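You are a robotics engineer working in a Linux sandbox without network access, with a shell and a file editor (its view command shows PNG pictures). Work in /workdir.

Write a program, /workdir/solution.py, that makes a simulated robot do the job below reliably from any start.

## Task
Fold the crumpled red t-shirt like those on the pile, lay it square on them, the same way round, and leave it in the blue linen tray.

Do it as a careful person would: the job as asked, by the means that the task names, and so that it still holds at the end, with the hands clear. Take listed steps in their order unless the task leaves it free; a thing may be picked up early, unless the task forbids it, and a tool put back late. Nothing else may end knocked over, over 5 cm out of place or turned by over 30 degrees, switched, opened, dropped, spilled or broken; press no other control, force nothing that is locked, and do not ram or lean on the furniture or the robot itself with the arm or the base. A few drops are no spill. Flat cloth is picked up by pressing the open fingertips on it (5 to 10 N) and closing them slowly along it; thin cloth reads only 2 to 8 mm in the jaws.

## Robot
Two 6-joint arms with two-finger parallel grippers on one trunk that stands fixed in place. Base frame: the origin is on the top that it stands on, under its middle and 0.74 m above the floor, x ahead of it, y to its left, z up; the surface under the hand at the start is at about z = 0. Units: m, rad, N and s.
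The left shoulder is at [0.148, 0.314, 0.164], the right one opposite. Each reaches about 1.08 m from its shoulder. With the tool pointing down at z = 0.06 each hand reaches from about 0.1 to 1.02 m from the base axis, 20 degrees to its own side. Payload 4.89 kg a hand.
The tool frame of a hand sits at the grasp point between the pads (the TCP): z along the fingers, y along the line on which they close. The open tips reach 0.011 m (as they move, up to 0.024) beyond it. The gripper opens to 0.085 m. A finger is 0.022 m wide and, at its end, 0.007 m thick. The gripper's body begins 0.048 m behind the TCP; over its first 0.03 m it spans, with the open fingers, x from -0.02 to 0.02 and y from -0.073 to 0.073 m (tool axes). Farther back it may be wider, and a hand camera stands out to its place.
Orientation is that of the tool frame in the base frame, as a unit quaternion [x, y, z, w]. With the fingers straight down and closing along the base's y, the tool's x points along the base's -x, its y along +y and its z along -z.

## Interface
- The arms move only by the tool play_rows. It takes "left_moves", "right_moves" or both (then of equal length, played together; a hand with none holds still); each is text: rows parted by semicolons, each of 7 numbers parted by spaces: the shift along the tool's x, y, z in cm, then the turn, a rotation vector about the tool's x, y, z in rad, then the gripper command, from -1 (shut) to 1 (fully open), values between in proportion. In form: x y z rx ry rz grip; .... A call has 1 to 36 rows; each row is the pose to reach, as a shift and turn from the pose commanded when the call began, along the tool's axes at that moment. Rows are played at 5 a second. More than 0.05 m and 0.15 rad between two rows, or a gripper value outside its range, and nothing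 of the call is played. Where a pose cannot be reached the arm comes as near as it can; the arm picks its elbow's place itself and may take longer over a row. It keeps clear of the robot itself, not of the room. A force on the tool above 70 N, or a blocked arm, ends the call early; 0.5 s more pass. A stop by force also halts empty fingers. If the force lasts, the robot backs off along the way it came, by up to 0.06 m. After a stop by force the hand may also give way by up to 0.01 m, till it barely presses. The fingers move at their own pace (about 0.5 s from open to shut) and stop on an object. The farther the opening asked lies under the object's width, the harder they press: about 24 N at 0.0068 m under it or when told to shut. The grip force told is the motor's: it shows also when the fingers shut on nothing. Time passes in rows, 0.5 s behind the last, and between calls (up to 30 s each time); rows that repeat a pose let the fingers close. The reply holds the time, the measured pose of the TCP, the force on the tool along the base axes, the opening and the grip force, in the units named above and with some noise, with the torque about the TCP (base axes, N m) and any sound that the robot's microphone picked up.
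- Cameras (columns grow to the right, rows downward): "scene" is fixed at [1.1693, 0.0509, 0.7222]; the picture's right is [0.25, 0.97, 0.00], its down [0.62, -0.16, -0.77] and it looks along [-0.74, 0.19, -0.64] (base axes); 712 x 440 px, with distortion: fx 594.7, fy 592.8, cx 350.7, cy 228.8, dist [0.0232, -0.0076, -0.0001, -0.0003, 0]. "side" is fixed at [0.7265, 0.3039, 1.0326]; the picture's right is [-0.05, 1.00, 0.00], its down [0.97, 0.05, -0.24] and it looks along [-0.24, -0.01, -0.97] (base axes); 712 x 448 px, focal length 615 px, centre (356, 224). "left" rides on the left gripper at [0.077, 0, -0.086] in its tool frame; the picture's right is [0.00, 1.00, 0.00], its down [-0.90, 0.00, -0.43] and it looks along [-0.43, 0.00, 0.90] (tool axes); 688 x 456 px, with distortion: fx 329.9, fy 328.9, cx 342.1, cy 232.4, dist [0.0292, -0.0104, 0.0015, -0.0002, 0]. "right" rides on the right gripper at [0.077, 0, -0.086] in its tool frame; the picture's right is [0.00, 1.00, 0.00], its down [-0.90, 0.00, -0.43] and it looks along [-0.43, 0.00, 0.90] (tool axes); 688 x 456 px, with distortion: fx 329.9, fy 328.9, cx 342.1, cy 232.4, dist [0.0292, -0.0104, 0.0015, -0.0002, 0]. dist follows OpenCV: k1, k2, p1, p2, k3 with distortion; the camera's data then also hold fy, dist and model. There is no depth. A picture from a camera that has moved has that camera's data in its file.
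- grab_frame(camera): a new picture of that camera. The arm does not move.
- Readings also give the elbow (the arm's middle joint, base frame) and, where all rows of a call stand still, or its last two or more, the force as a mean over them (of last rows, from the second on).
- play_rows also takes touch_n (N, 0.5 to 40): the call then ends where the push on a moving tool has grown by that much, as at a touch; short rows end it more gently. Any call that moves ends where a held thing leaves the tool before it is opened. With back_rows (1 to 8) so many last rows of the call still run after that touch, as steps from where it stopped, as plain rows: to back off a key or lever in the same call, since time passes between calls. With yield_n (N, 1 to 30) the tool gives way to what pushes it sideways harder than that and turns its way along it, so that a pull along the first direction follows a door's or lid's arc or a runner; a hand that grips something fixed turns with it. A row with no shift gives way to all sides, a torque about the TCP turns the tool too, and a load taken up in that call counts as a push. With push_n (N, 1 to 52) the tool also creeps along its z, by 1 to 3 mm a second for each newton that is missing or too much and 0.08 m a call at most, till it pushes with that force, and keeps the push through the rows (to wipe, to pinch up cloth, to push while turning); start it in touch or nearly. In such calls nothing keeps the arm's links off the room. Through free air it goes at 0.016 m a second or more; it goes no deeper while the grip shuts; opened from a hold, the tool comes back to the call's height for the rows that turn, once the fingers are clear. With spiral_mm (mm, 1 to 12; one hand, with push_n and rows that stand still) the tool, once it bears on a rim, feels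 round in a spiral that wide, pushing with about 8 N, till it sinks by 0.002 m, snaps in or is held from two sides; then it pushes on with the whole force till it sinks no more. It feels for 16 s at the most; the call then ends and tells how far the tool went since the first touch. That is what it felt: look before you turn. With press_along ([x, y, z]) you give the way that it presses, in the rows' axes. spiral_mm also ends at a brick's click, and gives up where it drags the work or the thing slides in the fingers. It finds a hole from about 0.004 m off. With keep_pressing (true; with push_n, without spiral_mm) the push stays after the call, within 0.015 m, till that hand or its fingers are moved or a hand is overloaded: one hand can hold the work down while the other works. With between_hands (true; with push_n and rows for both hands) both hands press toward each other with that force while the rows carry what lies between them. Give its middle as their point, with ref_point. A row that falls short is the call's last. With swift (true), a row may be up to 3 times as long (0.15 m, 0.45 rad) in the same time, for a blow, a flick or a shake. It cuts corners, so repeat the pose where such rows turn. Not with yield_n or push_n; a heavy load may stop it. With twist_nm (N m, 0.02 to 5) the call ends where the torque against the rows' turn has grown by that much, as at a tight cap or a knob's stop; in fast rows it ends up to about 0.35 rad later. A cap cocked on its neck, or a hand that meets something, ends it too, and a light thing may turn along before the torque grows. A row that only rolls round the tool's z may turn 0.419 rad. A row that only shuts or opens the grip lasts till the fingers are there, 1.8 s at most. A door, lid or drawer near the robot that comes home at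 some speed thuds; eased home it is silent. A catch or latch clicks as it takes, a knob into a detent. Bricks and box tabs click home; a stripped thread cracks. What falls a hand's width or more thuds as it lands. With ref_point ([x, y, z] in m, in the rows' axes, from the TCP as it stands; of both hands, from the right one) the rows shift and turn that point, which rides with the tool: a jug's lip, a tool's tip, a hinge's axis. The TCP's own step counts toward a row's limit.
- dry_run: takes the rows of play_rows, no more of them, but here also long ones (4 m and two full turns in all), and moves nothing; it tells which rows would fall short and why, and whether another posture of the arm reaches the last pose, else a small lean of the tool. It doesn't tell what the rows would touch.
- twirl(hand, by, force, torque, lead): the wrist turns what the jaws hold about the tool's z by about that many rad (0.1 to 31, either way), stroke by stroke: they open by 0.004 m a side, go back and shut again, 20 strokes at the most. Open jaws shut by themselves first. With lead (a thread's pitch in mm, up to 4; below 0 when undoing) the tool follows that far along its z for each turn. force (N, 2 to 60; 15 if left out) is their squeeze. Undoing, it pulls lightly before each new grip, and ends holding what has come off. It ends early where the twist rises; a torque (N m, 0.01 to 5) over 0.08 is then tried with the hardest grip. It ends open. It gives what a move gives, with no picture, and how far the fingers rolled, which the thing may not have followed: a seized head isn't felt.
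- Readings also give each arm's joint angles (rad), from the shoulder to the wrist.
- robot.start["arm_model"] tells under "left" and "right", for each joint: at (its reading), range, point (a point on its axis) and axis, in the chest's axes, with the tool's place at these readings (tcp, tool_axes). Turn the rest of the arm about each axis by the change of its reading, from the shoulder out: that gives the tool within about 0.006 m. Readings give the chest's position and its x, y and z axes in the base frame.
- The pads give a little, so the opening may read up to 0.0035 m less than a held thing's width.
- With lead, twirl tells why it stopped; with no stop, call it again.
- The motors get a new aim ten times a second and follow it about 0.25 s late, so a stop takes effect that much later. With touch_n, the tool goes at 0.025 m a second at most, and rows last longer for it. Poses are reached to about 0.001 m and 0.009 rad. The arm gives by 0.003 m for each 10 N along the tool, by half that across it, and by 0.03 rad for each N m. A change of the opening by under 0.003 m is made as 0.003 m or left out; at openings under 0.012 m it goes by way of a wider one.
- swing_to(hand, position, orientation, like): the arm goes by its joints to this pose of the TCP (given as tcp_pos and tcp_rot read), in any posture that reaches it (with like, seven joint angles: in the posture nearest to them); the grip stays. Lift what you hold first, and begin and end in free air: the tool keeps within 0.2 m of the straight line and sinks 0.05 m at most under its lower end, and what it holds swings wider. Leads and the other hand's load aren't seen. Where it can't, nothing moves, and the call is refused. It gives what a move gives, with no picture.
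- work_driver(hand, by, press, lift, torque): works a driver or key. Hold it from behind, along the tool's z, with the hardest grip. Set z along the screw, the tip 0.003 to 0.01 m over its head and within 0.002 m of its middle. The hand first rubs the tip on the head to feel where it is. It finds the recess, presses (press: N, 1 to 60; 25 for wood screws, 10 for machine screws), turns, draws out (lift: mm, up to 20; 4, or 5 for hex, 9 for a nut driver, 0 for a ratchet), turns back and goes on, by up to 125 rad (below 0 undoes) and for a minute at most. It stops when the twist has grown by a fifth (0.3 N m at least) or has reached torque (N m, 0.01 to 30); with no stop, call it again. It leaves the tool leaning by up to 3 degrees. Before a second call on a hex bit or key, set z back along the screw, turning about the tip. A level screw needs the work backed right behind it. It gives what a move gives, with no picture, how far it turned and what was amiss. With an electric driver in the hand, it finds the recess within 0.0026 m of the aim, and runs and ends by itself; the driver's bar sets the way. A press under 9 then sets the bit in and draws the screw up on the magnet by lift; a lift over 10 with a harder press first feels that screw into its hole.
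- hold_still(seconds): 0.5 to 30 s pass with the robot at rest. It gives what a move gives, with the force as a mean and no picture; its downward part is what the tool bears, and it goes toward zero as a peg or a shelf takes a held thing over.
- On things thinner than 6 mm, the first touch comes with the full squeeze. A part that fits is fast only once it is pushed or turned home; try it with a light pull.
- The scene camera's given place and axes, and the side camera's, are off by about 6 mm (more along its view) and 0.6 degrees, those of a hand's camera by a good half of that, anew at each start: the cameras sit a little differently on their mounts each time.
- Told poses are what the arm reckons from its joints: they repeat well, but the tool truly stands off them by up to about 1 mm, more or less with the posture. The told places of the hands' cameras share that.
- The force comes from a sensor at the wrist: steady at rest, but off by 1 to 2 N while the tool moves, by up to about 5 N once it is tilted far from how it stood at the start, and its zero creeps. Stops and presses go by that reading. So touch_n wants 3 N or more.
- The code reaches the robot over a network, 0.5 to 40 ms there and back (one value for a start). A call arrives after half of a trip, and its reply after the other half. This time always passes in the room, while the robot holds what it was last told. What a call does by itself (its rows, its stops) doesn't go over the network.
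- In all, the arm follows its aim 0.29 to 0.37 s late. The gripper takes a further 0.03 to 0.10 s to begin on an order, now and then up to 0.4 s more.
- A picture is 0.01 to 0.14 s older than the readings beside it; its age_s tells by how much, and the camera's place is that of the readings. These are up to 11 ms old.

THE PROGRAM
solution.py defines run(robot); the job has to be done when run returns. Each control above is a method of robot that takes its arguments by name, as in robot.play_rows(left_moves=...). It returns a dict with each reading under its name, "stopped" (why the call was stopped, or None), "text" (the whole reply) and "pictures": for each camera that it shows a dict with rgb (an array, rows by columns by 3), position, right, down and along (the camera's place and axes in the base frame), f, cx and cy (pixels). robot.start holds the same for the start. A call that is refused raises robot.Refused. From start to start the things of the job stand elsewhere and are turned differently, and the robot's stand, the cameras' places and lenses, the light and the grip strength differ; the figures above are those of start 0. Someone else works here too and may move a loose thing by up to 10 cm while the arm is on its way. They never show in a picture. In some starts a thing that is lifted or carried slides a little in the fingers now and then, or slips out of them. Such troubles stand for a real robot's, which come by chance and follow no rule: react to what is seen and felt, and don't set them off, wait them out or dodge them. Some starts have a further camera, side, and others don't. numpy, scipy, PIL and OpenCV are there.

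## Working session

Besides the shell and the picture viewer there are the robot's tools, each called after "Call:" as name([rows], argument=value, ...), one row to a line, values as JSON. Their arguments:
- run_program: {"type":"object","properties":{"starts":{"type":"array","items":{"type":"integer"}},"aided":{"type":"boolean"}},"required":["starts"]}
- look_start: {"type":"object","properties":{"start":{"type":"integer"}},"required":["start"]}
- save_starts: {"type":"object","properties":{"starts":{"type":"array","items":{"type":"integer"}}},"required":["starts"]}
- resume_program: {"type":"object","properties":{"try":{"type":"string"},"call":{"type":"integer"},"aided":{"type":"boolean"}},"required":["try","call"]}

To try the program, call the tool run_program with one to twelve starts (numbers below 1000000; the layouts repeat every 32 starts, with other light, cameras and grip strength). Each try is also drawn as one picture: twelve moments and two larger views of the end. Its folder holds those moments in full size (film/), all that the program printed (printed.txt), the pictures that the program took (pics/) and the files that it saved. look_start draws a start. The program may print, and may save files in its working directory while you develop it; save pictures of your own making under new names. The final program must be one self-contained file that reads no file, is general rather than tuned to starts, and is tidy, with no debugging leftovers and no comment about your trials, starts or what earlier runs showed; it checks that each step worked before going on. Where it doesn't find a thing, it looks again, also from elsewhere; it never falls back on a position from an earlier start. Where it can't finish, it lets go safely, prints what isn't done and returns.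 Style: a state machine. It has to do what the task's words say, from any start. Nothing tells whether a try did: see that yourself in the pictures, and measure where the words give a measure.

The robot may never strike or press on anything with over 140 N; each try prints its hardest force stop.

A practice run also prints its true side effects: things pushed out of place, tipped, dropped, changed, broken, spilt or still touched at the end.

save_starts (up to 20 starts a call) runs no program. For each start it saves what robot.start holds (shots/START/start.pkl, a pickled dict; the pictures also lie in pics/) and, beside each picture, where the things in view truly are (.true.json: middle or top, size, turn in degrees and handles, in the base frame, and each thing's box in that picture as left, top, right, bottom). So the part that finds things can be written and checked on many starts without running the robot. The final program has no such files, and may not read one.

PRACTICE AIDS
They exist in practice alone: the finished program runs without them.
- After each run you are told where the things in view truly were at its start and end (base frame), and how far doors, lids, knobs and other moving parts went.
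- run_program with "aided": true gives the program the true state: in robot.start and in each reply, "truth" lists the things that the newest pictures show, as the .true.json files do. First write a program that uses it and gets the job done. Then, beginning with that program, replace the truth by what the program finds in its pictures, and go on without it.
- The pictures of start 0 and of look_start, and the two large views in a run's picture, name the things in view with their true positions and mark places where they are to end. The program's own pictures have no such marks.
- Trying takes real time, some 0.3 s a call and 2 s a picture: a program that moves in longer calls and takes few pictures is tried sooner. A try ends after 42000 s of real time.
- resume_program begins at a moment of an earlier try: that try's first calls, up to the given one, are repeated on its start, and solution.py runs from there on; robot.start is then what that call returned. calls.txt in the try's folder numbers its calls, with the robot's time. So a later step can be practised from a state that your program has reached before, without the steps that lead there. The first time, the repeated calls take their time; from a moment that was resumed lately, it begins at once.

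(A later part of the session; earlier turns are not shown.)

```bash
cd /workdir; sed -n 1,330p src/c_job.py
```

```text
# ---------------------------------------------------------------- where and how to lay the shirt

DIAGONAL = 0.7
PACKET = 0.36
WAIST = SHIRT_LENGTH - PACKET
GATHER = 0.022
HOVER = 0.1
FAST, CARRY, SLOW = 0.55, 0.33, 0.15
HANG_PLACE = np.array([0.48, 0.0])
CAMERA = np.array([0.077, 0, -0.086 - FINGERTIP])
PLACES = Frame(*(lambda x, y, angle: (np.c_[x.ravel(), y.ravel()], angle.ravel()))(
    *np.meshgrid(np.arange(0.1, 0.85, 0.02), np.arange(-0.45, 0.55, 0.02), np.arange(-24, 24) * PI / 24)))

# The hands' zigzag over the pile: speed, distance back from the last place, height.
ZIGZAG = [(CARRY, 0.045, 0.52), (0.2, 0.305, 0.29), (0.2, 0.145, 0.18), (0.2, 0.035, 0.07), (0.1, 0, 0.022)]

# How a held shirt comes to lie: the hands' speed and places at each stage, the way that they draw it,
# and the points that it then covers.
Layout = namedtuple("Layout", "stages way cover")
# A layout put somewhere, a name for the hold, the places where the hands pinch, and how they are turned there.
Option = namedtuple("Option", "cost layout frame hold points turns", defaults=[None, None, {}])


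def ramp(value, easy, limit):
    share = (value - easy) / (limit - easy)
    return np.where(share > 1, np.inf, np.clip(share, 0, 1) ** 2)


def reach_effort(hand, point, height=0.0):
    """A rough cost of having a hand at a place."""
    own, other = (length(point - BASES[h][:2]) for h in (hand, OTHER[hand]))
    return (ramp(np.hypot(own, max(height - 0.16, 0)), 0.85, 1.04) + ramp(own, 0.34, 0.24)
            + ramp(other, 0.33, 0.2) + ramp(length(point), 0.3, 0.14))


def effort(left, right, heights=(0.0, 0.0)):
    """A rough cost of having both hands at places."""
    crossed = np.abs(wrap(bearing(left - right) - bearing((left + right) / 2 + [0.3, 0]) - PI / 2))
    return sum(map(reach_effort, HANDS, (left, right), heights)) + ramp(crossed, 0.7, 2.2)


def either_way(*pairs):
    """The cost of taking both hands through pairs of places, whichever hand takes which."""
    return np.minimum(sum(effort(a, b) for a, b in pairs), sum(effort(b, a) for a, b in pairs))


def drawn_flat(ends, way, depth, cover):
    """The layout of a shirt that hangs by two points and is drawn over the table until they are at their ends."""
    leads = {hand: end @ unit(way) - min(e @ unit(way) for e in ends.values()) for hand, end in ends.items()}
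    path = [(CARRY, depth + 0.05, depth + 0.04, PI / 2), (CARRY, 0.88 * depth, 0.66 * depth, 1.0),
            (0.38, 0.42 * depth, 0.29 * depth, 0.5), (0.3, 0.06, 0.035, 0.1), (SLOW, 0, 0.01, 0)]
    return Layout([(speed, {hand: np.array([*(ends[hand] + (leads[hand] * (math.cos(slope) - 1) - back) * unit(way)),
                                            height + leads[hand] * math.sin(slope)]) for hand in HANDS})
                   for speed, back, height, slope in path], way, cover)


def turned_over(starts, ends, rise, height):
    """The stages that take two held points over to their ends in low arcs."""
    return [(SLOW if angle > 3 else 0.28,
             {hand: np.array([*(start + (ends[hand] - start) * (1 - math.cos(angle)) / 2),
                              height + rise * length(ends[hand] - start) * math.sin(angle)])
              for hand, start in starts.items()}) for angle in np.linspace(0, PI, 7)[1:]]


def rough_layouts(span):
    """The layouts of a shirt that is held by any two points."""
    depth = np.interp(span, [0.5, 0.72], [0.62, 0.47])
    cover = cover_points(np.array([[0, span / 2], [0, -span / 2], [-depth, -0.17], [-depth, 0.17]]))
    return [drawn_flat({"left": np.array([0, y]), "right": np.array([0, -y])}, 0.0, depth, cover)
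            for y in (span / 2, -span / 2)]


def flat_layout(corners):
    """The layout of a shirt that is held by both corners of its hem, or by those of one side."""
    (_, side), (_, other) = corners
    way, depth = (side * PI / 2, 0.56) if side == other else (PI, 0.63)
    return drawn_flat(dict(zip(HANDS, map(grasp_place, corners))), way, depth, COVER)


def side_layout(corners):
    """The layout of a shirt that is held by the corners of one side, which is folded in once the shirt lies flat."""
    flat = flat_layout(corners)
    starts = dict(zip(HANDS, map(grasp_place, corners)))
    ends = {hand: np.array([x, np.sign(y) * (2 * SIDE_FOLD + GATHER) - y]) for hand, (x, y) in starts.items()}
    return flat._replace(stages=flat.stages + turned_over(starts, ends, 0.27, 0.012))


def hem_places(side):
    """Where the hem is pinched once one side is folded in."""
    return np.array([[INSET, side * (SIDE_FOLD - INSET)], [INSET, -side * 0.2]])


def raised_places(places, side):
    """Where places on the hem go: over the waist, and a little off the folded side to leave its crease open."""
    return places * [-1, 1] + [2 * WAIST - GATHER, -side * 0.02]


def crease_places(side):
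    """Where the half folded shirt is pinched on its folded side: at the shoulder and at the waist."""
    return np.array([[0.56, side * (SIDE_FOLD - 0.028)], [WAIST + 0.018, side * (SIDE_FOLD - 0.012)]])


def pile_layout(hands, side, places=None, middle=WAIST + PACKET / 2):
    """The layout, in the pile's frame, of the half folded shirt that is held at two places on its crease."""
    places = crease_places(side) if places is None else places
    along = dict(zip(hands, middle - places[:, 0] + [-0.005, 0.005]))
    stages = [(speed, {hand: np.array([along[hand], side * (SIDE_FOLD - 0.018 - back), PILE_TOP + height])
                       for hand in HANDS}) for speed, back, height in ZIGZAG]
    return Layout(stages, side * PI / 2, PILE_OUTLINE)


def stage_effort(points, frames):
    return effort(*(frames.world(points[hand]) for hand in HANDS), [points[hand][2] for hand in HANDS])


def placements(layout, room, goal):
    """Options of frames in which the shirt could be laid out, the best first."""
    def kept(frames, cost):
        return Frame(frames.origin[cost < np.inf], frames.angle[cost < np.inf]), cost[cost < np.inf]

    way, across = unit(layout.way), unit(layout.way + PI / 2)
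    farthest, *_, last = sorted((points for _, points in layout.stages), key=lambda points: points["left"][:2] @ way)
    frames = PLACES.moved(-layout.cover.mean(0))
    frames, cost = kept(frames, stage_effort(last, frames))
    for end in last.values():
        cost += ramp(room.free(frames.world(end)), 0.06, 0.02)
        cost += ramp(room.off_tray(frames.world(end[:2] - 0.1 * way)), 0.06, 0.02)
    frames, cost = kept(frames, cost + stage_effort(farthest, frames))
    spread = (layout.cover - farthest["left"][:2]) @ across
    curtain = frames.world(farthest["left"][:2] + np.linspace(spread.min(), spread.max(), 9)[:, None, None] * across)
    cost += 3 * ramp(off_robot(curtain).min(0), 0.16, 0.06) + ramp(room.off_counter(curtain).min(0), 0.15, 0.05)
    frames, cost = kept(frames, cost)
    points = frames.world(layout.cover[:, None])
    off = (room.on_table(points) < 0).mean(0)
    cost += 3 * ramp(off, 0, 0.3) + 5 * off
    cost += 3 * ramp(room.off_tray(points).min(0), 0.04, -0.03) + 3 * ramp(off_robot(points).min(0), 0.05, 0)
    frames, cost = kept(frames, cost)
    cost += goal(frames)
    return [Option(cost[k], layout, Frame(frames.origin[k], frames.angle[k]))
            for k in np.argsort(cost)[:36:3] if cost[k] < np.inf]


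def trail_lines(hand, room):
    """Frames along whose x a hand could trail the shirt, whose far end comes to lie a little past their origin."""
    start, end = PLACES.world([-0.08, 0]), PLACES.world([0.7, 0])
    cost = reach_effort(hand, start, 0.82) + ramp(room.on_table(start), 0.08, -0.03) + ramp(-end[:, 0], -0.35, -0.15)
    cost += ramp(room.on_table(end), 0.05, -0.25) + 4 * ramp(room.off_tray(PLACES.world([0.47, 0])), 0.2, 0.04)
    for x in (0.02, 0.3):
        cost += effort(**{hand: end, OTHER[hand]: PLACES.world([x, 0])}) / 2
    for x in (-0.02, 0.14, 0.3):
        cost += 2 * ramp(room.free(PLACES.world([x, 0])), 0.15, 0.04)
    for x in (0.4, 0.55, 0.7):
        cost += ramp(off_robot(PLACES.world([x, 0])), 0.22, 0.1)
    return [Frame(PLACES.origin[k], PLACES.angle[k]) for k in np.argsort(cost)[:30:2] if cost[k] < np.inf]


def pair_step(speed, left, right, grip=SHUT, leans=ANY_LEAN, pause=0.0):
    """A step of both hands, which head along the line between them."""
    yaw = wrap(bearing(np.subtract(left, right)), PI / 2)
    return Step(speed, {"left": Aim(left, yaw, grip, leans), "right": Aim(right, yaw, grip, leans)}, pause)


def lifted(points, height):
    return {hand: np.array([*point[:2], height]) for hand, point in points.items()}


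def descent(points):
    """Steps that bring the half open fingers of both hands down on two places."""
    return [pair_step(speed, **{hand: point + rise * UP for hand, point in points.items()}, grip=AJAR, leans=BOTH_TIPS_DOWN)
            for speed, rise in [(FAST, HOVER), (0.25, 0.025), (0.08, 0)]]


def spaced(middle, angle, span, height):
    return lifted({"left": middle + unit(angle) * span / 2, "right": middle - unit(angle) * span / 2}, height)


def carry_steps(points, middle, target, clearance):
    """Steps that lift two held points above the middle of the cloth and swing them round to above a target."""
    (start, line), (end, final) = (((p["left"] + p["right"])[:2] / 2, (p["left"] - p["right"])[:2])
                                   for p in (points, target))
    first, last = wrap(bearing(line), PI / 2), wrap(bearing(final), PI / 2)
    route = [(start + 0.4 * (middle - start), first, 0.3)]
    route += [(middle + share * (end - middle), first + share * (last - first), 1) for share in np.linspace(0, 1, 4)]
    steps = []
    for centre, angle, rise in route:
        ends = spaced(centre, angle, length(line) + rise * (length(final) - length(line)), 0)
        for hand in HANDS:
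            ends[hand][2] = (1 - rise) * points[hand][2] + rise * (target[hand][2] + clearance)
        steps.append(pair_step(CARRY, **ends))
    return steps


def lay_legs(points, middle, option):
    """Legs that pinch the shirt unless it is held, hang it if its middle is given, let it down and let go of it."""
    stages = [(speed, {hand: np.array([*option.frame.world(p), p[2]]) for hand, p in ends.items()})
              for speed, ends in option.layout.stages]
    steps = [pair_step(speed, **ends) for speed, ends in stages]
    legs = [descent(points)] if option.points else []
    if middle is not None:
        legs.append(carry_steps(points, middle, stages[0][1], 0.04) + [steps.pop(0)._replace(speed=0.12, pause=0.2)])
    let_go = [pair_step(speed, **{hand: end + rise * UP for hand, end in stages[-1][1].items()}, grip=AJAR, pause=pause)
              for speed, rise, pause in [(SLOW, 0, 0.35), (CARRY, 0.11, 0)]]
    return [[step._replace(aims={hand: aim._replace(yaw=aim.yaw + option.turns.get(hand, 0))
                                 for hand, aim in step.aims.items()}) for step in leg] for leg in legs + [steps, let_go]]


def push_ways(tray, axis, distance, gap):
    """Ways to set the open fingertips beside the tray and push it along one of its axes.

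    On its left the hand leans over the tray, as the counter overhangs there.
    """
    way = np.eye(2)[axis] * np.sign(distance)
    lean, slant, aside = (0.35, 0.24, 0.02) if way[1] < 0 else (-0.12, -0.1, 0)
    side = Frame(tray.world([aside, 0] - way * (TRAY_HALF[axis] + 0.011)), tray.angle + bearing(way))
    low = 0.002 + 0.011 * abs(math.sin(lean))

    def at(speed, ahead, height, turn):
        place = side.world([ahead + slant * height - 0.011 * math.sin(lean), 0])
        aim = Aim([*place, height - 0.011], side.angle + turn, OPEN, np.array([[-lean * math.cos(turn), 0]]))
        return Step(speed, {"left": aim})

    end = abs(distance)
    return [([at(FAST, -0.008, 0.19, turn), at(0.25, -gap, 0.055, turn)], [at(0.1, -gap, low, turn)],
             [at(0.1, end, low, turn), at(0.1, end - 0.02, low + 0.004, turn), at(0.3, end - 0.03, 0.19, turn)])
            for turn in (0, PI)]


def camera_aim(place, target, yaw):
    """The aim that puts a hand's camera at a place, with a target in the part of its picture that is clear."""
    offset = Frame(place[:2], yaw).local(target)
    lean = math.atan2(length(offset), place[2]) * unit(bearing(offset)) + [-0.22, 0]
    point = place - attitude(np.array([[0, 0, 0, yaw, *lean]])).apply(CAMERA)[0]
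    return Aim(point, yaw, OPEN, lean[None])


def rest_aim(hand):
    return Aim(BASES[hand] + [0.34, 0, 0.26], 0.0, OPEN)


# ---------------------------------------------------------------- the job

class Job:
    """The state machine: each state does one step and returns the next state."""

    def __init__(self, robot):
        self.robot = robot
        fixed = [p["position"] for name, p in robot.start["pictures"].items() if name not in HANDS]
        self.room = Room(fixed)
        self.arms = Arms(robot, self.room)
        self.home = self.pile = None
        self.cloth = self.shirt = self.laid = self.side = self.grasps = self.middle = self.carriers = None
        self.holder = self.line = self.span = None
        self.expected = HANG_PLACE
        self.corners, self.holds = {}, []
        self.trailings = self.misses = 0

    # ------------------------------------------------------------ looking

    def look(self, targets, height, keep=(), aside=(0, 0)):
        """Views from above some targets, one for each hand named; the other hand rests or keeps still."""
        for pull, drop, turn in itertools.product((0, 0.08, 0.16, 0.26), (0, 0.07), (PI / 2, 2.3, 0.5)):
            aims = {hand: rest_aim(hand) for hand in HANDS if hand not in keep}
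            for hand, target in targets.items():
                outward = target - BASES[hand][:2]
                place = target + aside - unit(bearing(outward)) * pull * np.sign(length(outward) - 0.4)
                aims[hand] = camera_aim(np.array([*place, height - drop]), target, turn * np.sign(BASES[hand][1]))
            try:
                self.arms.go(Step(FAST, aims), period=2 * PI)
            except NoWay:
                continue
            return [View(self.robot.grab_frame(camera=hand)["pictures"][hand], hand, self.arms) for hand in targets]
        raise NoWay("there is no place to look from")

    def look_around(self, centre, height=0.68, spread=0.17):
        centre = np.clip(centre, [0.3, -0.25], [0.7, 0.3])
        return self.look({"left": centre + [0, spread], "right": centre - [0, spread]}, height)

    def see_cloth(self, height=0.68, spread=0.17):
        """Looks where the shirt is expected, and again from above what shows of it if that is not all."""
        views = self.look_around(self.expected, height, spread)
        for centre in ([0.35, 0.2], [0.6, -0.15], None):
            try:
                self.cloth = Cloth(views, self.room)
                if self.cloth.hidden < 0.0005 or centre is None:
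                    break
                centre = (self.cloth.centre + centre) / 2
            except Trouble:
                if centre is None:
                    raise
            views += self.look_around(centre)
        self.expected = self.cloth.centre
        return self.cloth

    def see_tray(self):
        """Finds the tray from above its right side, where the pile does not hide its rim."""
        for height in (0.62, 0.7, 0.55):
            views = self.look({"left": self.room.tray.origin}, height, aside=(0, -0.09))
            tray, seen = find_tray(views, self.room.tray)
            self.room.tray = Frame(tray.origin, wrap(2 * tray.angle, 2 * self.room.tray.angle) / 2)
            if seen > 0.95:
                break
        return views

    # ------------------------------------------------------------ handling

    def first_way(self, ways, **options):
        """The cheapest of some ways to make a move, each given as legs of steps."""
        best = (np.inf,)
        for legs in ways:
            try:
                cost, planned = self.arms.plan(*legs, **options)
            except NoWay:
                continue
            if cost < best[0]:
                best = cost, planned
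        if len(best) == 1:
            raise NoWay("the arms cannot make the move")
        return best[1]

    def stretch(self, limit):
        """Moves the hands apart until the cloth between them is taut; returns their distance."""
        points = {hand: self.arms.point(hand) for hand in HANDS}
        line = points["left"] - points["right"]
        wide = spaced((points["left"] + points["right"])[:2] / 2, bearing(line), limit, points["left"][2])
        self.arms.follow(self.arms.plan([pair_step(0.05, **wide)])[1][0], touch_n=4)
        return length(self.arms.point("left") - self.arms.point("right"))

    def lay(self, options, middle=None, twists=(0.0,)):
```

```bash
cd /workdir; sed -n 331,648p src/c_job.py
```

```text
        """Carries out the cheapest option that the arms can serve, and tells whether there was one."""
        arms = self.arms
        for option in sorted(options, key=lambda option: option.cost)[:16]:
            points = option.points or {hand: arms.point(hand) for hand in HANDS}
            try:
                *legs, let_go = arms.plan(*lay_legs(points, middle, option), twists=twists)[1]
            except NoWay:
                continue
            if option.points:
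                arms.follow(legs.pop(0))
                arms.pinch(HANDS)
            for leg in legs:
                arms.follow(leg)
            self.shirt, self.expected = option.frame, option.frame.world(option.layout.cover.mean(0))
            self.side = int(np.sign(option.layout.way))
            self.laid = np.array([arms.point(hand)[:2] for hand in HANDS])
            self.holds.append(option.hold)
            arms.holding.clear()
            arms.follow(let_go)
            return True
        return False

    def move_tray(self, target):
        """Pushes the tray with the left hand's fingertips until its middle is at a place."""
        gap = 0.014
        for _ in range(6):
            views = self.see_tray()
            tray = self.room.tray
            error = tray.local(target)
            if np.abs(error).max() < 0.022:
                return views
            axis = int(np.abs(error).argmax())
            approach, sink, push = self.first_way(push_ways(tray, axis, error[axis], gap), period=2 * PI,
                                                  room=self.room.for_pushing())
            self.arms.follow(approach)
            if self.arms.follow(sink, touch_n=6):
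                gap += 0.007 if self.arms.point("left")[2] < 2 * TRAY_RIM else -0.007
                self.arms.go(Step(SLOW, {"left": self.arms.here("left", self.arms.backward("left", 0.12))}),
                             room=self.room.for_pushing())
                continue
            self.arms.follow(push)
            self.room.tray = tray.moved(np.eye(2)[axis] * error[axis])
        raise Trouble("the tray does not go where it is pushed")

    # ------------------------------------------------------------ what makes a place good for the next step

    def diagonal_goal(self, frames):
        """A doubled shirt should have each end of its fold, and the corner opposite, where the hands can take them."""
        sides = [(frames.world([0, y * self.span / 2]), frames.world([-0.42, y * 0.12])) for y in (-1, 1)]
        return sum(np.minimum(3 * ramp(self.room.free(far), 0.05, -0.05) + 2 * either_way((end, far)), 8)
                   for end, far in sides)

    def open_goal(self, frames, face_up, folds):
        """A shirt that is only spread should lie where the hands can take it for one of some side folds."""
        cost = np.full(len(frames.angle), 22.0)
        for corners, options in folds.items():
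            places = [frames.world(grasp_place((kind, -side if face_up else side))) for kind, side in corners]
            grasp = 2 * effort(*places) + sum(ramp(self.room.free(place), 0.05, 0.015) for place in places)
            cost = np.minimum(cost, grasp + min((option.cost for option in options), default=np.inf))
        return cost + 6

    def side_folds(self):
        """Options for drawing the shirt flat on its face and folding a side in, by the corners in the two hands."""
        holds = [tuple((kind, side) for kind in kinds)
                 for kinds in itertools.permutations(("hem", "sleeve")) for side in (1, -1)]
        return {corners: placements(side_layout(corners), self.room, partial(self.fold_goal, side=corners[0][1]))
                for corners in holds}

    def fold_goal(self, frames, side):
        """A shirt with one side folded in should lie where its hem can be brought up and its crease be taken."""
        hem = hem_places(side)
        hem, raised = (frames.world(places[:, None]) for places in (hem, raised_places(hem, side)))
        top = frames.world(np.array([[SHIRT_LENGTH, 0.07], [SHIRT_LENGTH, -0.07], [SHOULDER, side * SIDE_FOLD],
                                     [SHOULDER, -side * SIDE_FOLD]])[:, None])
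        cost = either_way(hem, raised) + 2 * ramp(self.room.free(hem), 0.08, 0.015).sum(0)
        return cost + 2 * ramp(self.room.free(top), 0.06, 0.0).sum(0) + self.docks(frames, side)[1].min(0)

    def docks(self, shirts, side):
        """Places for the tray, with the hands that take half folded shirts there, and the cost of each for each shirt."""
        rim = shirts.world(rim_points(folded_outline(side, WAIST), 0.12)[:, None])
        grasps = shirts.world(crease_places(side)[:, None])
        ways, costs = [], []
        for hands, shift in itertools.product((HANDS, HANDS[::-1]), np.arange(0, 0.4, 0.03)):
            dock = self.home.moved([0, -shift])
            cost = sum(8 * reach_effort(hand, dock.world(points[hand]), points[hand][2])
                       for _, points in pile_layout(hands, side).stages for hand in HANDS) + 2 * shift + 0.5 * (shift > 0)
            if cost < np.inf or not ways:
                ways.append((dock, hands))
                costs.append(cost + effort(**dict(zip(hands, grasps)))
                             + 3 * ramp(outside_box(dock.local(rim), TRAY_HALF).min(0), 0.07, 0.01))
        return ways, np.array(costs)

    # ------------------------------------------------------------ states

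    def survey(self):
        """Finds the table, the tray and the pile."""
        views = self.look_around(np.array([0.45, 0.05]), 0.72, 0.24)
        try:
            self.room.tray = find_tray(views)[0]
        except Trouble:
            views += self.look_around(np.array([0.3, 0.3])) + self.look_around(np.array([0.6, -0.2]))
            self.room.tray = find_tray(views)[0]
        above = self.see_tray()
        self.pile = find_pile(above, self.room.tray)
        self.room.tray = self.home = Frame(self.room.tray.origin, wrap(2 * self.room.tray.angle, 2 * self.pile.angle) / 2)
        self.room.table, self.room.table_half = find_table(views + above, self.home)
        try:
            self.cloth = Cloth(views + above, self.room)
        except Trouble:
            return self.assess
        self.expected = self.cloth.centre
        return self.pull_out if self.cloth.area < 0.12 else self.assess

    def assess(self):
        """Looks how the shirt lies and chooses what to do with it."""
        cloth = self.see_cloth()
        laid, self.laid = self.laid, None
        self.shirt, likeness = cloth.match(OUTLINE, np.arange(12) * PI / 6) if cloth.area > 0.2 else (None, 0)
        if likeness > (0.8 if laid is None or self.holds[-1] == "diagonal" else 0.7):
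            self.corners = {name: cloth.grasp_near(self.shirt.world(place), self.shirt.angle + way, 0.12)
                            for name, (place, way) in CORNERS.items()}
        else:
            self.corners = cloth.as_laid(laid) if laid is not None else {}
        return self.spread if len(self.corners) > 1 else self.pull_out

    def pull_out(self):
        """Pinches a tip of the heap and lifts it."""
        if self.cloth.area < 0.12:
            self.see_cloth(0.5, 0.13)
        tips = [(self.cloth.grasp_near(tip, way, 0.01), way) for tip, way in self.cloth.tips()]
        tips = [(place, way) for place, way in tips if self.room.free(place) > 0.01]
        for (place, way), hand in itertools.product(tips[self.misses % 3:] + tips, HANDS):
            down = [Step(speed, {hand: Aim([*place, z], way, AJAR, BOTH_TIPS_DOWN)})
                    for speed, z in [(FAST, 0.15), (0.25, 0.03), (0.08, 0.003)]]
            down[0].aims[OTHER[hand]] = rest_aim(OTHER[hand])
            rise = [Step(CARRY, {hand: Aim([*(place + self.cloth.centre) / 2, 0.3], way, SHUT)})]
            try:
                approach, rise = self.arms.plan(down, rise, twists=(0, -0.5, 0.5, -1, 1))[1]
            except NoWay:
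                continue
            self.arms.follow(approach)
            self.arms.pinch([hand])
            self.holder, self.trailings = hand, 0
            self.arms.follow(rise)
            return self.trail
        raise NoWay("no tip of the shirt is in reach")

    def trail(self):
        """Hangs the shirt from one hand and trails it on the table, so that its lowest corner ends farthest off."""
        arms, hand = self.arms, self.holder
        for line in trail_lines(hand, self.room):
            yaw = bearing(line.world([0.3, 0]) - BASES[hand][:2])
            steps = [Step(CARRY, {hand: Aim([*line.world([x, 0]), z], yaw, SHUT)}, pause)
                     for x, z, pause in [(-0.08, 0.82, 0.6), (0.3, 0.52, 0), (0.6, 0.3, 0), (0.7, 0.27, 0)]]
            steps[0].aims[OTHER[hand]] = rest_aim(OTHER[hand])
            try:
                leg = arms.plan(steps, twists=(0, -0.8, 0.8, PI / 2), loose=[hand])[1][0]
            except NoWay:
                continue
            arms.follow(leg)
            self.line = line
            self.trailings += 1
            return self.take_far_end
        raise NoWay("there is no room to trail the shirt")

    def take_far_end(self):
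        """Takes the trailing end with the free hand and stretches the shirt between the hands."""
        arms, line, hand = self.arms, self.line, OTHER[self.holder]
        cloth = Cloth(self.look({hand: line.world([0.16, 0])}, 0.6, keep=[self.holder]), self.room)
        tip = cloth.rim[(cloth.rim @ line.x).argmin()]
        if sample(cloth.clear, tip - 0.02 * line.x) < 0.5:
            raise Trouble("the shirt's far end is not in sight")
        held = {self.holder: arms.point(self.holder), **lifted({hand: cloth.grasp_near(tip, line.angle + PI, 0.01)}, 0.003)}
        span = min(length(held["left"] - held["right"]) + 0.05, 0.74)
        hopeful = span > 0.6 or self.trailings > 2
        down = [Step(step.speed, {hand: step.aims[hand]}) for step in descent(held)]
        hang = carry_steps(held, HANG_PLACE, spaced(HANG_PLACE, PI / 2, span if hopeful else 0.3, 0.62), 0)
        approach, hang = arms.plan(down, hang, twists=(0, -0.8, 0.8, PI / 2), loose=[self.holder])[1]
        arms.follow(approach)
        arms.pinch([hand])
        arms.follow(hang)
        if hopeful:
            self.span = self.stretch(0.82) - 0.025
            if self.span > DIAGONAL or self.trailings > 2:
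                return self.lay_open
            arms.go(pair_step(CARRY, **spaced(HANG_PLACE, PI / 2, 0.3, 0.7)))
        arms.release([self.holder], rise=0)
        self.holder = hand
        return self.trail

    def lay_open(self):
        """Lays the shirt down from the two corners by which it is stretched."""
        options = [option._replace(hold="diagonal") for layout in rough_layouts(self.span)
                   for option in placements(layout, self.room, self.diagonal_goal)]
        if not self.lay(options, HANG_PLACE):
            raise NoWay("there is no room to lay the shirt out")
        return self.assess

    def spread(self):
        """Draws the shirt flat by its hem or by one side; if it comes to lie on its face, that side is folded in."""
        places = {name: p for name, p in self.corners.items() if p is not None and self.room.free(p) > 0.008}
        folds, options = self.side_folds(), []
        for names, mirror in itertools.product(itertools.permutations(places, 2), (1, -1)):
            (kind, side), (other_kind, other_side) = names
            hold = "side" if side == other_side else "hem" if kind == other_kind == "hem" else None
            cost = effort(*(places[name] for name in names)) + 3 * self.holds[-2:].count(hold)
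            if hold and cost < np.inf:
                corners = tuple((kind, side * mirror) for kind, side in names)
                face_up = self.cloth.face_up == (mirror > 0)
                if not face_up and folds.get(corners):
                    hold, found = "fold", folds[corners]
                else:
                    found = placements(flat_layout(corners), self.room, partial(self.open_goal, face_up=face_up, folds=folds))
                points = lifted(dict(zip(HANDS, (places[name] for name in names))), 0.003)
                options += [option._replace(cost=cost + option.cost + 0.3 * rank, hold=hold, points=points)
                            for rank, option in enumerate(found)]
        middle = np.clip(self.cloth.centre, HANG_PLACE - [0.06, 0.2], HANG_PLACE + 0.1)
        if not self.lay(options, middle, (0, -0.7, 0.7, PI / 2)):
            return self.pull_out
        return self.fold_hem if self.holds[-1] == "fold" else self.assess

    def fold_hem(self):
        """Checks the folded side, and brings the hem up to the shoulders."""
        cloth, side = self.see_cloth(), self.side
        shirt, likeness = cloth.match(folded_outline(side, 0), [self.shirt.angle])
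        shirt, bulge = cloth.squared(shirt, side, (0.06, 0.18, 0.3, 0.42, 0.54))
        if likeness < 0.85 or cloth.face_up or cloth.lettered:
            self.corners = {name: cloth.grasp_near(shirt.world(place), shirt.angle + way, 0.12)
                            for name, (place, way) in CORNERS.items() if name[1] != side}
            return self.spread
        places = hem_places(side)
        places[1, 1] = -side * min(cloth.edge(shirt, (0.07, 0), (0, -side)) - 0.025, 0.2)
        places[:, 0] = [0.12 - cloth.edge(shirt, (0.12, y), (-1, 0)) + INSET for y in places[:, 1]]
        options = []
        for hands in (HANDS, HANDS[::-1]):
            starts, ends = (dict(zip(hands, p)) for p in (places, raised_places(places, side)))
            layout = Layout(turned_over(starts, ends, 0.3, 0.018), side * PI / 2, folded_outline(side, WAIST))
            cost = sum(effort(**{hand: shirt.world(p[hand]) for hand in HANDS}) for p in (starts, ends))
            options.append(Option(cost, layout, shirt, "hem", lifted(dict(zip(hands, shirt.world(places))), 0.003)))
        if min(self.room.free(shirt.world(places))) < 0.003 or not self.lay(options, twists=(0, -0.6, 0.6, PI / 2)):
            raise NoWay("the arms cannot bring the hem up")
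        return self.measure

    def measure(self):
        """Checks the half folded shirt and finds the places to take it by."""
        cloth, side = self.see_cloth(0.55, 0.13), self.side
        shirt, likeness = cloth.match(folded_outline(side, WAIST), [self.shirt.angle])
        if likeness < 0.8:
            raise Trouble("the hem is not folded up neatly")
        self.shirt = shirt = cloth.squared(shirt, side, (0.36, 0.42, 0.48, 0.54))[0]
        waists = [0.45 - cloth.edge(shirt, (0.45, side * y), (-1, 0)) for y in (0.1, -0.1)]
        self.grasps = crease_places(side)
        self.grasps[:, 0] = max(shirt.local(self.laid), key=lambda p: side * p[1])[0] + 0.005, waists[0] + 0.018
        self.grasps[:, 1] += [side * (cloth.edge(shirt, (x + 0.015, 0), (0, side)) - SIDE_FOLD) for x in self.grasps[:, 0]]
        self.middle = (SHIRT_LENGTH + np.mean(waists)) / 2
        return self.fetch_tray

    def fetch_tray(self):
        """Brings the tray to where both hands can reach across it."""
        ways, costs = self.docks(self.shirt, self.side)
        dock, self.carriers = ways[costs.argmin()]
        self.pile = find_pile(self.move_tray(dock.origin), self.room.tray)
        return self.drape

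    def drape(self):
        """Lifts the shirt by its folded side and lets it down on the pile in a zigzag that tucks the other side under."""
        points = lifted(dict(zip(self.carriers, self.shirt.world(self.grasps))), 0.008)
        layout = pile_layout(self.carriers, self.side, self.grasps, self.middle)
        option = Option(0, layout, self.pile, "crease", points, {self.carriers[0]: -0.45 * self.side})
        if not self.lay([option], self.cloth.centre):
            raise NoWay("the arms cannot take the shirt to the pile")
        return self.check

    def check(self):
        """Looks whether the shirt lies square on the pile."""
        self.look_around(self.pile.origin, 0.55, 0.14)
        return self.finish

    def finish(self):
        """Puts the tray back and takes the hands away."""
        if length(self.room.tray.origin - self.home.origin) > 0.022:
            self.move_tray(self.home.origin)
        self.arms.go(Step(FAST, {hand: rest_aim(hand) for hand in HANDS}), period=2 * PI)
        return None

    def recover(self):
        """Puts down what the hands still hold and begins again with a look."""
        arms = self.arms
        self.misses += 1
        self.laid = None
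        if arms.holding and max(arms.point(hand)[2] for hand in arms.holding) > 0.15:
            hand = max(arms.holding, key=lambda h: arms.point(h)[2])
            free = OTHER[hand]
            arms.release([free], rise=0)
            cost = reach_effort(hand, PLACES.origin, 0.6) - 20 * self.room.free(PLACES.origin)
            self.expected = PLACES.origin[cost.argmin()]
            route = [(*arms.point(hand)[:2], 0.6), (*self.expected, 0.65), (*self.expected, 0.16)]
            steps = [Step(CARRY, {hand: Aim(point, arms.pose[hand][YAW], SHUT)}) for point in route]
            steps[0].aims[free] = rest_aim(free)
            arms.go(*steps)
        arms.release()
        return self.assess if self.room.table is not None else self.survey


def run(robot):
    job = Job(robot)
    state = job.survey
    for _ in range(80):
        try:
            state = state()
        except Trouble as trouble:
            print(f"{state.__name__}: {trouble}")
            if job.misses >= 12:
                break
            state = job.recover
        if state is None:
            return
    print("not done: the shirt is not folded on the pile")
```

```bash
cd /workdir; cat src/dev.py; ls runs tools sim; cat tools/st.sh
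```

```text
# ================================================================ development wrapper
import time as _time, pickle as _pickle, os as _os, traceback as _tb
DEV = dict(stop=None, resume=None, max_miss=1, states=30)
class _Log:
    f=None; n=0; t0=_time.time(); dir='.'; robot=None; calls=0; clock=0
def _say(*a):
    m=' '.join(str(x) for x in a)
    if _Log.f is None: _Log.f=open(_Log.dir+'/log.txt','a')
    _Log.f.write(f'{_time.time()-_Log.t0:5.0f}s t={_Log.clock:5.1f} #{_Log.calls} {m}\n'); _Log.f.flush()
def _r(v,n=3): return np.round(np.asarray(v,float),n).tolist()
def _fr(f): return f'({f.origin[0]:.3f},{f.origin[1]:.3f},{math.degrees(f.angle):.1f})'
class _Spy:
    def __init__(s,r): s.r=r; s.start=r.start; s.Refused=r.Refused
    def __getattr__(s,name):
        def call(**k):
            o=getattr(s.r,name)(**k); _Log.calls+=1; _Log.clock=o.get('clock',_Log.clock)
            if name!='grab_frame':
                m=name[:4]+' '+','.join(a for a in k if 'moves' not in a and a!='swift')
                for h in HANDS: m+=f" | {_r(o[h+'_tcp_pos'])} F{_r(o[h+'_force'],1)} g{o[h+'_finger_gap']}"
                if o['stopped']: m+=' STOP '+o['stopped'][:80]
                for l in o['text'].split('\n'):
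                    if 'reach' in l or 'sound' in l or 'heard' in l: m+='\n      ! '+l[:220]
                _say(' ',m)
                if DEV.get('film') and name=='play_rows' and min(o['left_finger_gap'],o['right_finger_gap'])<0.02 and 'push_n' not in k:
                    f=s.r.grab_frame(camera='scene'); _Log.calls+=1; cv2.imwrite(f"{_Log.dir}/c{_Log.calls:03d}_{_last.get('state','')}.jpg",(255*(f['pictures']['scene']['rgb'][:,:,::-1]/255.)**0.7).astype(np.uint8),[1,85])
            for t in o.get('truth',None) or []:
                if name=='grab_frame' and t['name']=='red staff t-shirt' and 'neck' in t and t['neck']!=getattr(s,'neck',0): s.neck=t['neck']; _say('    truth open',t['lies_open'],'neck',t['neck'],'own',t['own_corners'],'top',t['top_z']); _last.get('state')=='check' and _say('    TRUTH',[x for x in o['truth'] if 'shirt' in x['name']])
            return o
        return call
def _px(p): return ((np.asarray(p)[...,:2]-CORNER)/CELL)[...,::-1].round().astype(np.int32)
_last={}
def _show(tag,views=None,z=0.006,lines=(),dots=(),mask=None):
    views=views or _last['views']; im=np.zeros((*GRID.shape[:2],3),np.float32); n=np.zeros(GRID.shape[:2],np.float32)
    for v in views: c,k=v.from_above(z); im+=c*k[...,None]; n+=k
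    im=(np.clip(im/np.maximum(n,1)[...,None]*0.9,0,1)**0.75*255).astype(np.uint8)
    if mask is not None: cv2.drawContours(im,cv2.findContours(mask.astype(np.uint8),0,1)[0],-1,(255,255,0),1)
    for l in lines: cv2.polylines(im,[_px(l)],True,(0,255,255),1)
    for d in dots:
        if d is not None: cv2.circle(im,tuple(map(int,_px(d))),3,(0,255,0),-1)
    im=np.ascontiguousarray(im[::-1,::-1][70:520,100:660]); cv2.putText(im,tag,(4,16),0,0.55,(255,128,0),2); _Log.n+=1
    cv2.imwrite(f'{_Log.dir}/d{_Log.n:02d}_{tag.split()[0]}.jpg',im[:,:,::-1],[1,88])
def _wrap(owner,name,after):
    f=getattr(owner,name) if not isinstance(owner,dict) else owner[name]
    def g(*a,**k):
        o=f(*a,**k); after(o,*a,**k); return o
    g.__name__=name
    if isinstance(owner,dict): owner[name]=g
    else: setattr(owner,name,g)
def _cloth(o,s,views,room): _last.update(views=list(views),cloth=s,room=room,lines=[],dots=[],tag=''); _say(f'  cloth area {s.area:.3f} hidden {s.hidden:.4f} up {s.face_up} letters {s.lettered} at {_r(s.centre)}')
def _match(o,s,outline,angles): _last['lines'].append(o[0].world(outline)); _last['tag']+=f' {o[1]:.2f}'; _say(f'  match {_fr(o[0])} iou {o[1]:.3f}')
def _laid(o,s,ends): _last['dots']+=list(o.values()); _say('  as_laid',{k:v is not None and _r(v) for k,v in o.items()})
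def _flush(tag):
    if _last.get('cloth') is not None and _last.get('tag') is not None:
        r=_last['room']; _show(tag+_last['tag'],lines=_last['lines']+[r.table.world(box(r.table_half)),r.tray.world(box(TRAY_HALF))],dots=_last['dots'],mask=_last['cloth'].mask); _last['tag']=None
def _pinch(s,hands,*a,**k):
    if _last.get('dots') is not None: _last['dots']+=[s.point(h) for h in hands]
    _flush(_last.get('state','')); return _pinch0(s,hands,*a,**k)
_pinch0=Arms.pinch; Arms.pinch=_pinch
_c0=Cloth.__init__
def _c1(s,*a): _flush(_last.get('state','')) if _last.get('lines') else None; _c0(s,*a); _cloth(None,s,*a)
Cloth.__init__=_c1
def _tagged(f):
    def g(*a,**k):
        if _last.get('tag') is None: _last['tag']=''
        return f(*a,**k)
    return g
def _dbl(o,s,ends):
    _say(f'  doubled iou {o[0]:.3f} pleats {o[3]:.3f}')
    if o[1] is not None: _last['tag']+=f' d{o[0]:.2f}'; q=o[1].local(np.vstack([np.linspace(a,b,8) for a,b in zip(OUTLINE,np.roll(OUTLINE,-1,0))])); q[:,1]=np.maximum(abs(q[:,1])-o[3],0); _last['lines']=[o[2].world(q)]
_wrap(Cloth,'doubled',_tagged(_dbl)); _wrap(Cloth,'match',_tagged(_match)); _wrap(Cloth,'as_laid',_laid)
_wrap(Cloth,'align',_tagged(lambda o,s,f,p:(_last['lines'].append(o[0].world(p)),_say(f'  align {_fr(o[0])} mm',np.nan_to_num(o[1]*1000,nan=-1).round().astype(int).tolist())))); _wrap(Cloth,'edge',lambda o,s,f,p,w:_say(f'  edge from {_r(p)} way {w}: {o:.3f}'))
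_wrap(Cloth,'squared',_tagged(lambda o,s,f,sd,st:(_last['lines'].append(o[0].world(folded_outline(sd,0 if st[0]<0.2 else WAIST))),_say(f'  squared {_fr(o[0])} bulge {o[1]:.3f}'))))
_wrap(globals(),'find_tray',lambda o,v,*a:_say('  tray',_fr(o[0]),f'seen {o[1]:.2f}'))
_wrap(globals(),'find_pile',lambda o,v,t:(_say('  pile',_fr(o)),_show('pile',v,PILE_TOP,[o.world(PILE_OUTLINE)])))
_wrap(globals(),'find_table',lambda o,v,t:(_say('  table',_fr(o[0]),_r(o[1])),_show('table',v,0,[o[0].world(box(o[1])),t.world(box(TRAY_HALF))])))
def _looked(o,*a,**k):
    _last.update(seen=o)
    if DEV.get('raw') and _last.get('state') in('survey','fold_hem','measure','check','finish','fetch_tray'):
        for i,v in enumerate(o):
            n=f"{_Log.dir}/r{_Log.calls:03d}_{_last['state']}{i}"; cv2.imwrite(n+'.jpg',v.picture['rgb'][:,:,::-1],[1,95]); _pickle.dump(({k:x for k,x in v.picture.items() if k!='rgb'},cv2.imencode('.png',v.layers[...,3].astype(np.uint8))[1]),open(n+'.pkl','wb'))
_wrap(Job,'look',_looked)
def run(robot):
    robot=_Spy(robot); job=Job(robot); state=job.survey
    if DEV['resume']:
        c=np.array(robot.start['left_tcp_pos']+robot.start['right_tcp_pos']); import glob
        S=[_pickle.load(open(f,'rb')) for p in DEV['resume'] for f in glob.glob(p)]; S=min(S,key=lambda d:np.abs(d['at']-c).max())
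        F=lambda v:Frame(*v[1:]) if isinstance(v,tuple) and v[:1]==('F',) else v
        job.__dict__.update({k:F(v) for k,v in S['job'].items()}); job.room.__dict__.update({k:F(v) for k,v in S['room'].items()})
        job.arms.pose=S['pose']; job.arms.holding=S['holding']; job.arms.read(robot.start); state=getattr(job,S['state']); _Log.calls=S['calls']
        if S['cloth']: job.cloth=Cloth.__new__(Cloth); job.cloth.__dict__.update(S['cloth']); job.cloth.evidence=1.0*job.cloth.mask-job.cloth.clear
    DEV.get('setup',lambda j:None)(job)
    for _ in range(DEV['states']):
        name=state.__name__; _say('STATE',name); _last['state']=name
        P=lambda d:{k:('F',v.origin,v.angle) if isinstance(v,Frame) else v for k,v in d.items() if k not in('robot','room','arms','cloth')}
        o=job.arms.reply
        _pickle.dump(dict(at=np.array(list(o['left_tcp_pos'])+list(o['right_tcp_pos'])),job=P(job.__dict__),room=P(job.room.__dict__),pose=job.arms.pose,holding=job.arms.holding,state=name,calls=_Log.calls,
                          cloth=job.cloth and {k:v for k,v in job.cloth.__dict__.items() if k!='evidence'}),open(f'{_Log.dir}/s{_Log.calls:03d}_{name}.pkl','wb'))
        if name==DEV['stop'] or _Log.clock>DEV.get('tmax',1e9) and name in('pull_out','trail','spread','recover'): break
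        try:
            state=state()
            if name=='check': _show('check',_last['seen'],0.06,[job.pile.world(PILE_OUTLINE)])
        except Trouble as t:
            _say('TROUBLE',name,t)
            if job.misses>=DEV['max_miss']: break
            state=job.recover
        except Exception: _say(_tb.format_exc()); break
        if state is None: break
    _flush('end'); _say('END'); _Log.f.close(); _Log.f=None
runs:
003_start18
004_start13
004_start18
004_start8
005_start0
005_start1
005_start12
005_start13
005_start17
005_start18
005_start2
005_start25
005_start26
005_start3
005_start7
005_start8
006_start1
006_start13
006_start22
006_start4
007_start0
007_start1
007_start13
007_start22
008_start0
008_start1
008_start22
008_start7
009_start12
009_start2
009_start21
009_start3
010_start12
011_start3

sim:
cloth.py
go.py
heaps
jit.py
many.sh
out
t1.py
t2.py
t3.py
t4.py
t5.py
world.py

tools:
dbl.py
dm.py
enh.py
geo.py
lastpic.sh
mock.py
mont.py
o3.py
ov2.py
overview.py
pl.py
reach2.py
replay.py
rooms.py
st.sh
tips.py
tpl.py
tpl2.py
#!/bin/sh
for d in "$@"; do echo "== $d"; grep "STATE\|TROUBLE\|Trace\|Error" $d/log.txt | sed 's/.* t= *\([0-9]*\)\.[0-9] #\([0-9]*\) STATE \(.*\)/\3(\1,#\2)/; s/.*TROUBLE \(.*\)/[\1]/' | tr '\n' ' '; echo; done
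```

```bash
cd /workdir; sh tools/st.sh runs/008* runs/009*; ls runs/008_start7 runs/009_start12; cat tools/dm.py; nproc; free -g
```

```text
== runs/008_start0
survey(0,#0) make_room(4,#5) assess(4,#5) pull_out(8,#8) trail(19,#15) take_far_end(26,#17) lay_open(42,#27) assess(51,#30) pull_out(54,#33) trail(64,#40) take_far_end(71,#42) lay_open(89,#52) assess(99,#55) spread(103,#58) assess(134,#67) spread(138,#70) [spread stopped in row 3 (left hand): the held thing left the tool; the commanded pose is now the measured one] recover(146,#72) make_room(147,#73) assess(147,#73) spread(151,#76) assess(179,#85) spread(182,#88) 
== runs/008_start1
survey(0,#0) make_room(4,#5) assess(4,#5) pull_out(8,#8) trail(21,#15) take_far_end(29,#17) trail(47,#27) take_far_end(54,#29) lay_open(74,#39) assess(83,#42) spread(86,#45) assess(114,#54) fold_side(119,#57) fold_across(139,#62) measure(155,#70) fetch_tray(157,#73) [fetch_tray the tray does not go where it is pushed] recover(204,#98) 
== runs/008_start22
survey(0,#0) make_room(4,#5) assess(4,#5) pull_out(8,#8) trail(22,#15) take_far_end(30,#17) lay_open(47,#27) assess(56,#30) spread(60,#33) assess(86,#42) spread(89,#45) assess(113,#54) fold_side(116,#57) fold_across(136,#62) measure(158,#70) fetch_tray(161,#73) drape(173,#80) check(193,#87) finish(196,#89) 
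== runs/008_start7
survey(0,#0) make_room(4,#5) assess(4,#5) pull_out(8,#8) trail(22,#15) take_far_end(29,#17) lay_open(48,#27) assess(57,#30) pull_out(60,#33) trail(70,#37) take_far_end(77,#39) lay_open(93,#49) assess(101,#52) spread(104,#55) assess(133,#64) spread(136,#67) assess(165,#76) fold_side(168,#79) fold_across(186,#84) measure(203,#92) fetch_tray(205,#95) drape(228,#107) check(248,#114) finish(251,#116) [finish the tray is not in sight] recover(267,#125) 
== runs/009_start12
survey(0,#0) pull_out(4,#5) trail(18,#12) take_far_end(26,#14) lay_open(47,#24) assess(56,#29) spread(59,#32) fold_hem(86,#39) measure(103,#47) fetch_tray(106,#50) [fetch_tray the tray does not go where it is pushed] recover(156,#80) 
== runs/009_start2
survey(0,#0) pull_out(4,#5) trail(14,#12) take_far_end(21,#14) trail(36,#24) take_far_end(42,#26) lay_open(60,#36) assess(69,#41) spread(72,#44) fold_hem(98,#51) spread(100,#54) pull_out(100,#54) trail(109,#58) take_far_end(116,#60) lay_open(136,#70) assess(145,#75) spread(148,#78) fold_hem(172,#85) measure(192,#93) fetch_tray(195,#96) [fetch_tray the arms cannot make the move] recover(221,#113) 
== runs/009_start21
survey(0,#0) pull_out(4,#5) trail(18,#12) take_far_end(25,#14) trail(39,#24) take_far_end(46,#26) lay_open(65,#36) assess(73,#41) spread(77,#44) assess(101,#51) spread(104,#54) fold_hem(126,#61) measure(144,#69) fetch_tray(147,#72) drape(160,#79) [drape the arms cannot take the shirt to the pile] recover(160,#79) 
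== runs/009_start3
survey(0,#0) pull_out(4,#5) trail(15,#12) take_far_end(22,#14) trail(36,#24) take_far_end(42,#26) lay_open(57,#36) assess(65,#41) spread(68,#44) fold_hem(96,#51) spread(100,#54) fold_hem(125,#61) measure(143,#69) fetch_tray(145,#72) drape(161,#79) check(183,#86) finish(185,#89) 
runs/008_start7:
c015_pull_out.jpg
c017_trail.jpg
c019_take_far_end.jpg
c022_take_far_end.jpg
c025_take_far_end.jpg
c027_take_far_end.jpg
c029_lay_open.jpg
c037_pull_out.jpg
c039_trail.jpg
c041_take_far_end.jpg
c044_take_far_end.jpg
c047_take_far_end.jpg
c049_take_far_end.jpg
c051_lay_open.jpg
c059_spread.jpg
c061_spread.jpg
c063_spread.jpg
c071_spread.jpg
c073_spread.jpg
c075_spread.jpg
c083_fold_side.jpg
c091_fold_across.jpg
c111_drape.jpg
c113_drape.jpg
calls.txt
d01_pile.jpg
d02_table.jpg
d03_pull_out.jpg
d04_take_far_end.jpg
d05_pull_out.jpg
d06_take_far_end.jpg
d07_spread.jpg
d08_spread.jpg
d09_fold_side.jpg
d10_fold_across.jpg
d11_pile.jpg
d12_drape.jpg
d13_check.jpg
film.png
log.txt
printed.txt
s000_survey.pkl
s005_assess.pkl
s005_make_room.pkl
s008_pull_out.pkl
s015_trail.pkl
s017_take_far_end.pkl
s027_lay_open.pkl
s030_assess.pkl
s033_pull_out.pkl
s037_trail.pkl
s039_take_far_end.pkl
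s049_lay_open.pkl
s052_assess.pkl
s055_spread.pkl
s064_assess.pkl
s067_spread.pkl
s076_assess.pkl
s079_fold_side.pkl
s084_fold_across.pkl
s092_measure.pkl
s095_fetch_tray.pkl
s107_drape.pkl
s114_check.pkl
s116_finish.pkl
s125_recover.pkl
solution.py

runs/009_start12:
c012_pull_out.jpg
c014_trail.jpg
c016_take_far_end.jpg
c019_take_far_end.jpg
c022_take_far_end.jpg
c024_take_far_end.jpg
c026_lay_open.jpg
c028_lay_open.jpg
c036_spread.jpg
c038_spread.jpg
c046_fold_hem.jpg
calls.txt
d01_pile.jpg
d02_table.jpg
d03_pull_out.jpg
d04_take_far_end.jpg
d05_spread.jpg
d06_fold_hem.jpg
d07_end.jpg
film
film.png
log.txt
pics
printed.txt
r003_survey0.jpg
r003_survey0.pkl
r003_survey1.jpg
r003_survey1.pkl
r005_survey0.jpg
r005_survey0.pkl
r042_fold_hem0.jpg
r042_fold_hem0.pkl
r042_fold_hem1.jpg
r042_fold_hem1.pkl
r050_measure0.jpg
r050_measure0.pkl
r050_measure1.jpg
r050_measure1.pkl
r052_fetch_tray0.jpg
r052_fetch_tray0.pkl
r057_fetch_tray0.jpg
r057_fetch_tray0.pkl
r062_fetch_tray0.jpg
r062_fetch_tray0.pkl
r067_fetch_tray0.jpg
r067_fetch_tray0.pkl
r072_fetch_tray0.jpg
r072_fetch_tray0.pkl
r077_fetch_tray0.jpg
r077_fetch_tray0.pkl
s000_survey.pkl
s005_pull_out.pkl
s012_trail.pkl
s014_take_far_end.pkl
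s024_lay_open.pkl
s029_assess.pkl
s032_spread.pkl
s039_fold_hem.pkl
s047_measure.pkl
s050_fetch_tray.pkl
s080_recover.pkl
solution.py
import sys,glob,cv2,numpy as np
# dm.py cols width files...  montage without gamma
import os; sys.argv=sys.argv[:3]+[f for f in sys.argv[3:] if os.path.exists(f)]
cols,w=int(sys.argv[1]),int(sys.argv[2]); ims=[cv2.imread(f) for f in sys.argv[3:]]; h=int(w*ims[0].shape[0]/ims[0].shape[1])
ims=[cv2.resize(i,(w,h),interpolation=cv2.INTER_AREA) for i in ims]
for i,f in zip(ims,sys.argv[3:]): cv2.putText(i,f.split('/')[-2].split('start')[-1]+' '+f.split('/')[-1][:3],(3,h-5),0,0.42,(0,255,255),1)
ims+=[ims[0]*0]*(-len(ims)%cols)
cv2.imwrite('/workdir/view/o.jpg',np.vstack([np.hstack(ims[i:i+cols]) for i in range(0,len(ims),cols)]),[1,88])
2
               total        used        free      shared  buff/cache   available
Mem:               3           0           3           0           0           3
Swap:              0           0           0
```

View /workdir/start0/pics/000_scene.png

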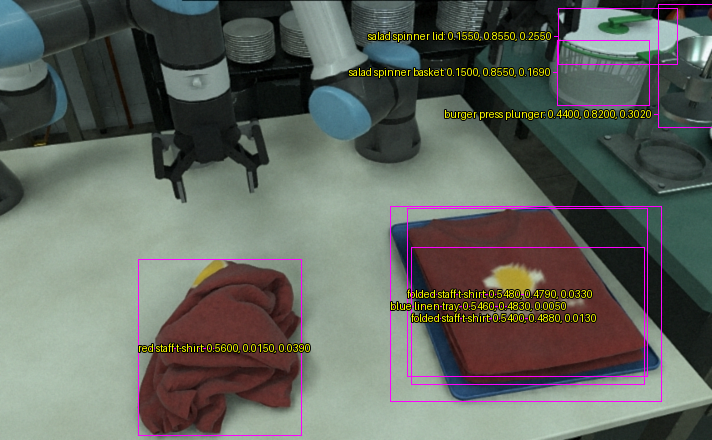

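```bash
cd /workdir; rm -f view/o.jpg; python3 tools/dm.py 4 440 runs/008_start7/d07* runs/008_start7/d08* runs/008_start7/d09* runs/008_start7/d10* runs/008_start7/d12* runs/008_start7/d13* runs/009_start12/d05* runs/009_start12/d06* runs/009_start2/d0[67]* runs/009_start3/d0[6]* runs/009_start21/d0[6]*
```

```text
(no output)
```

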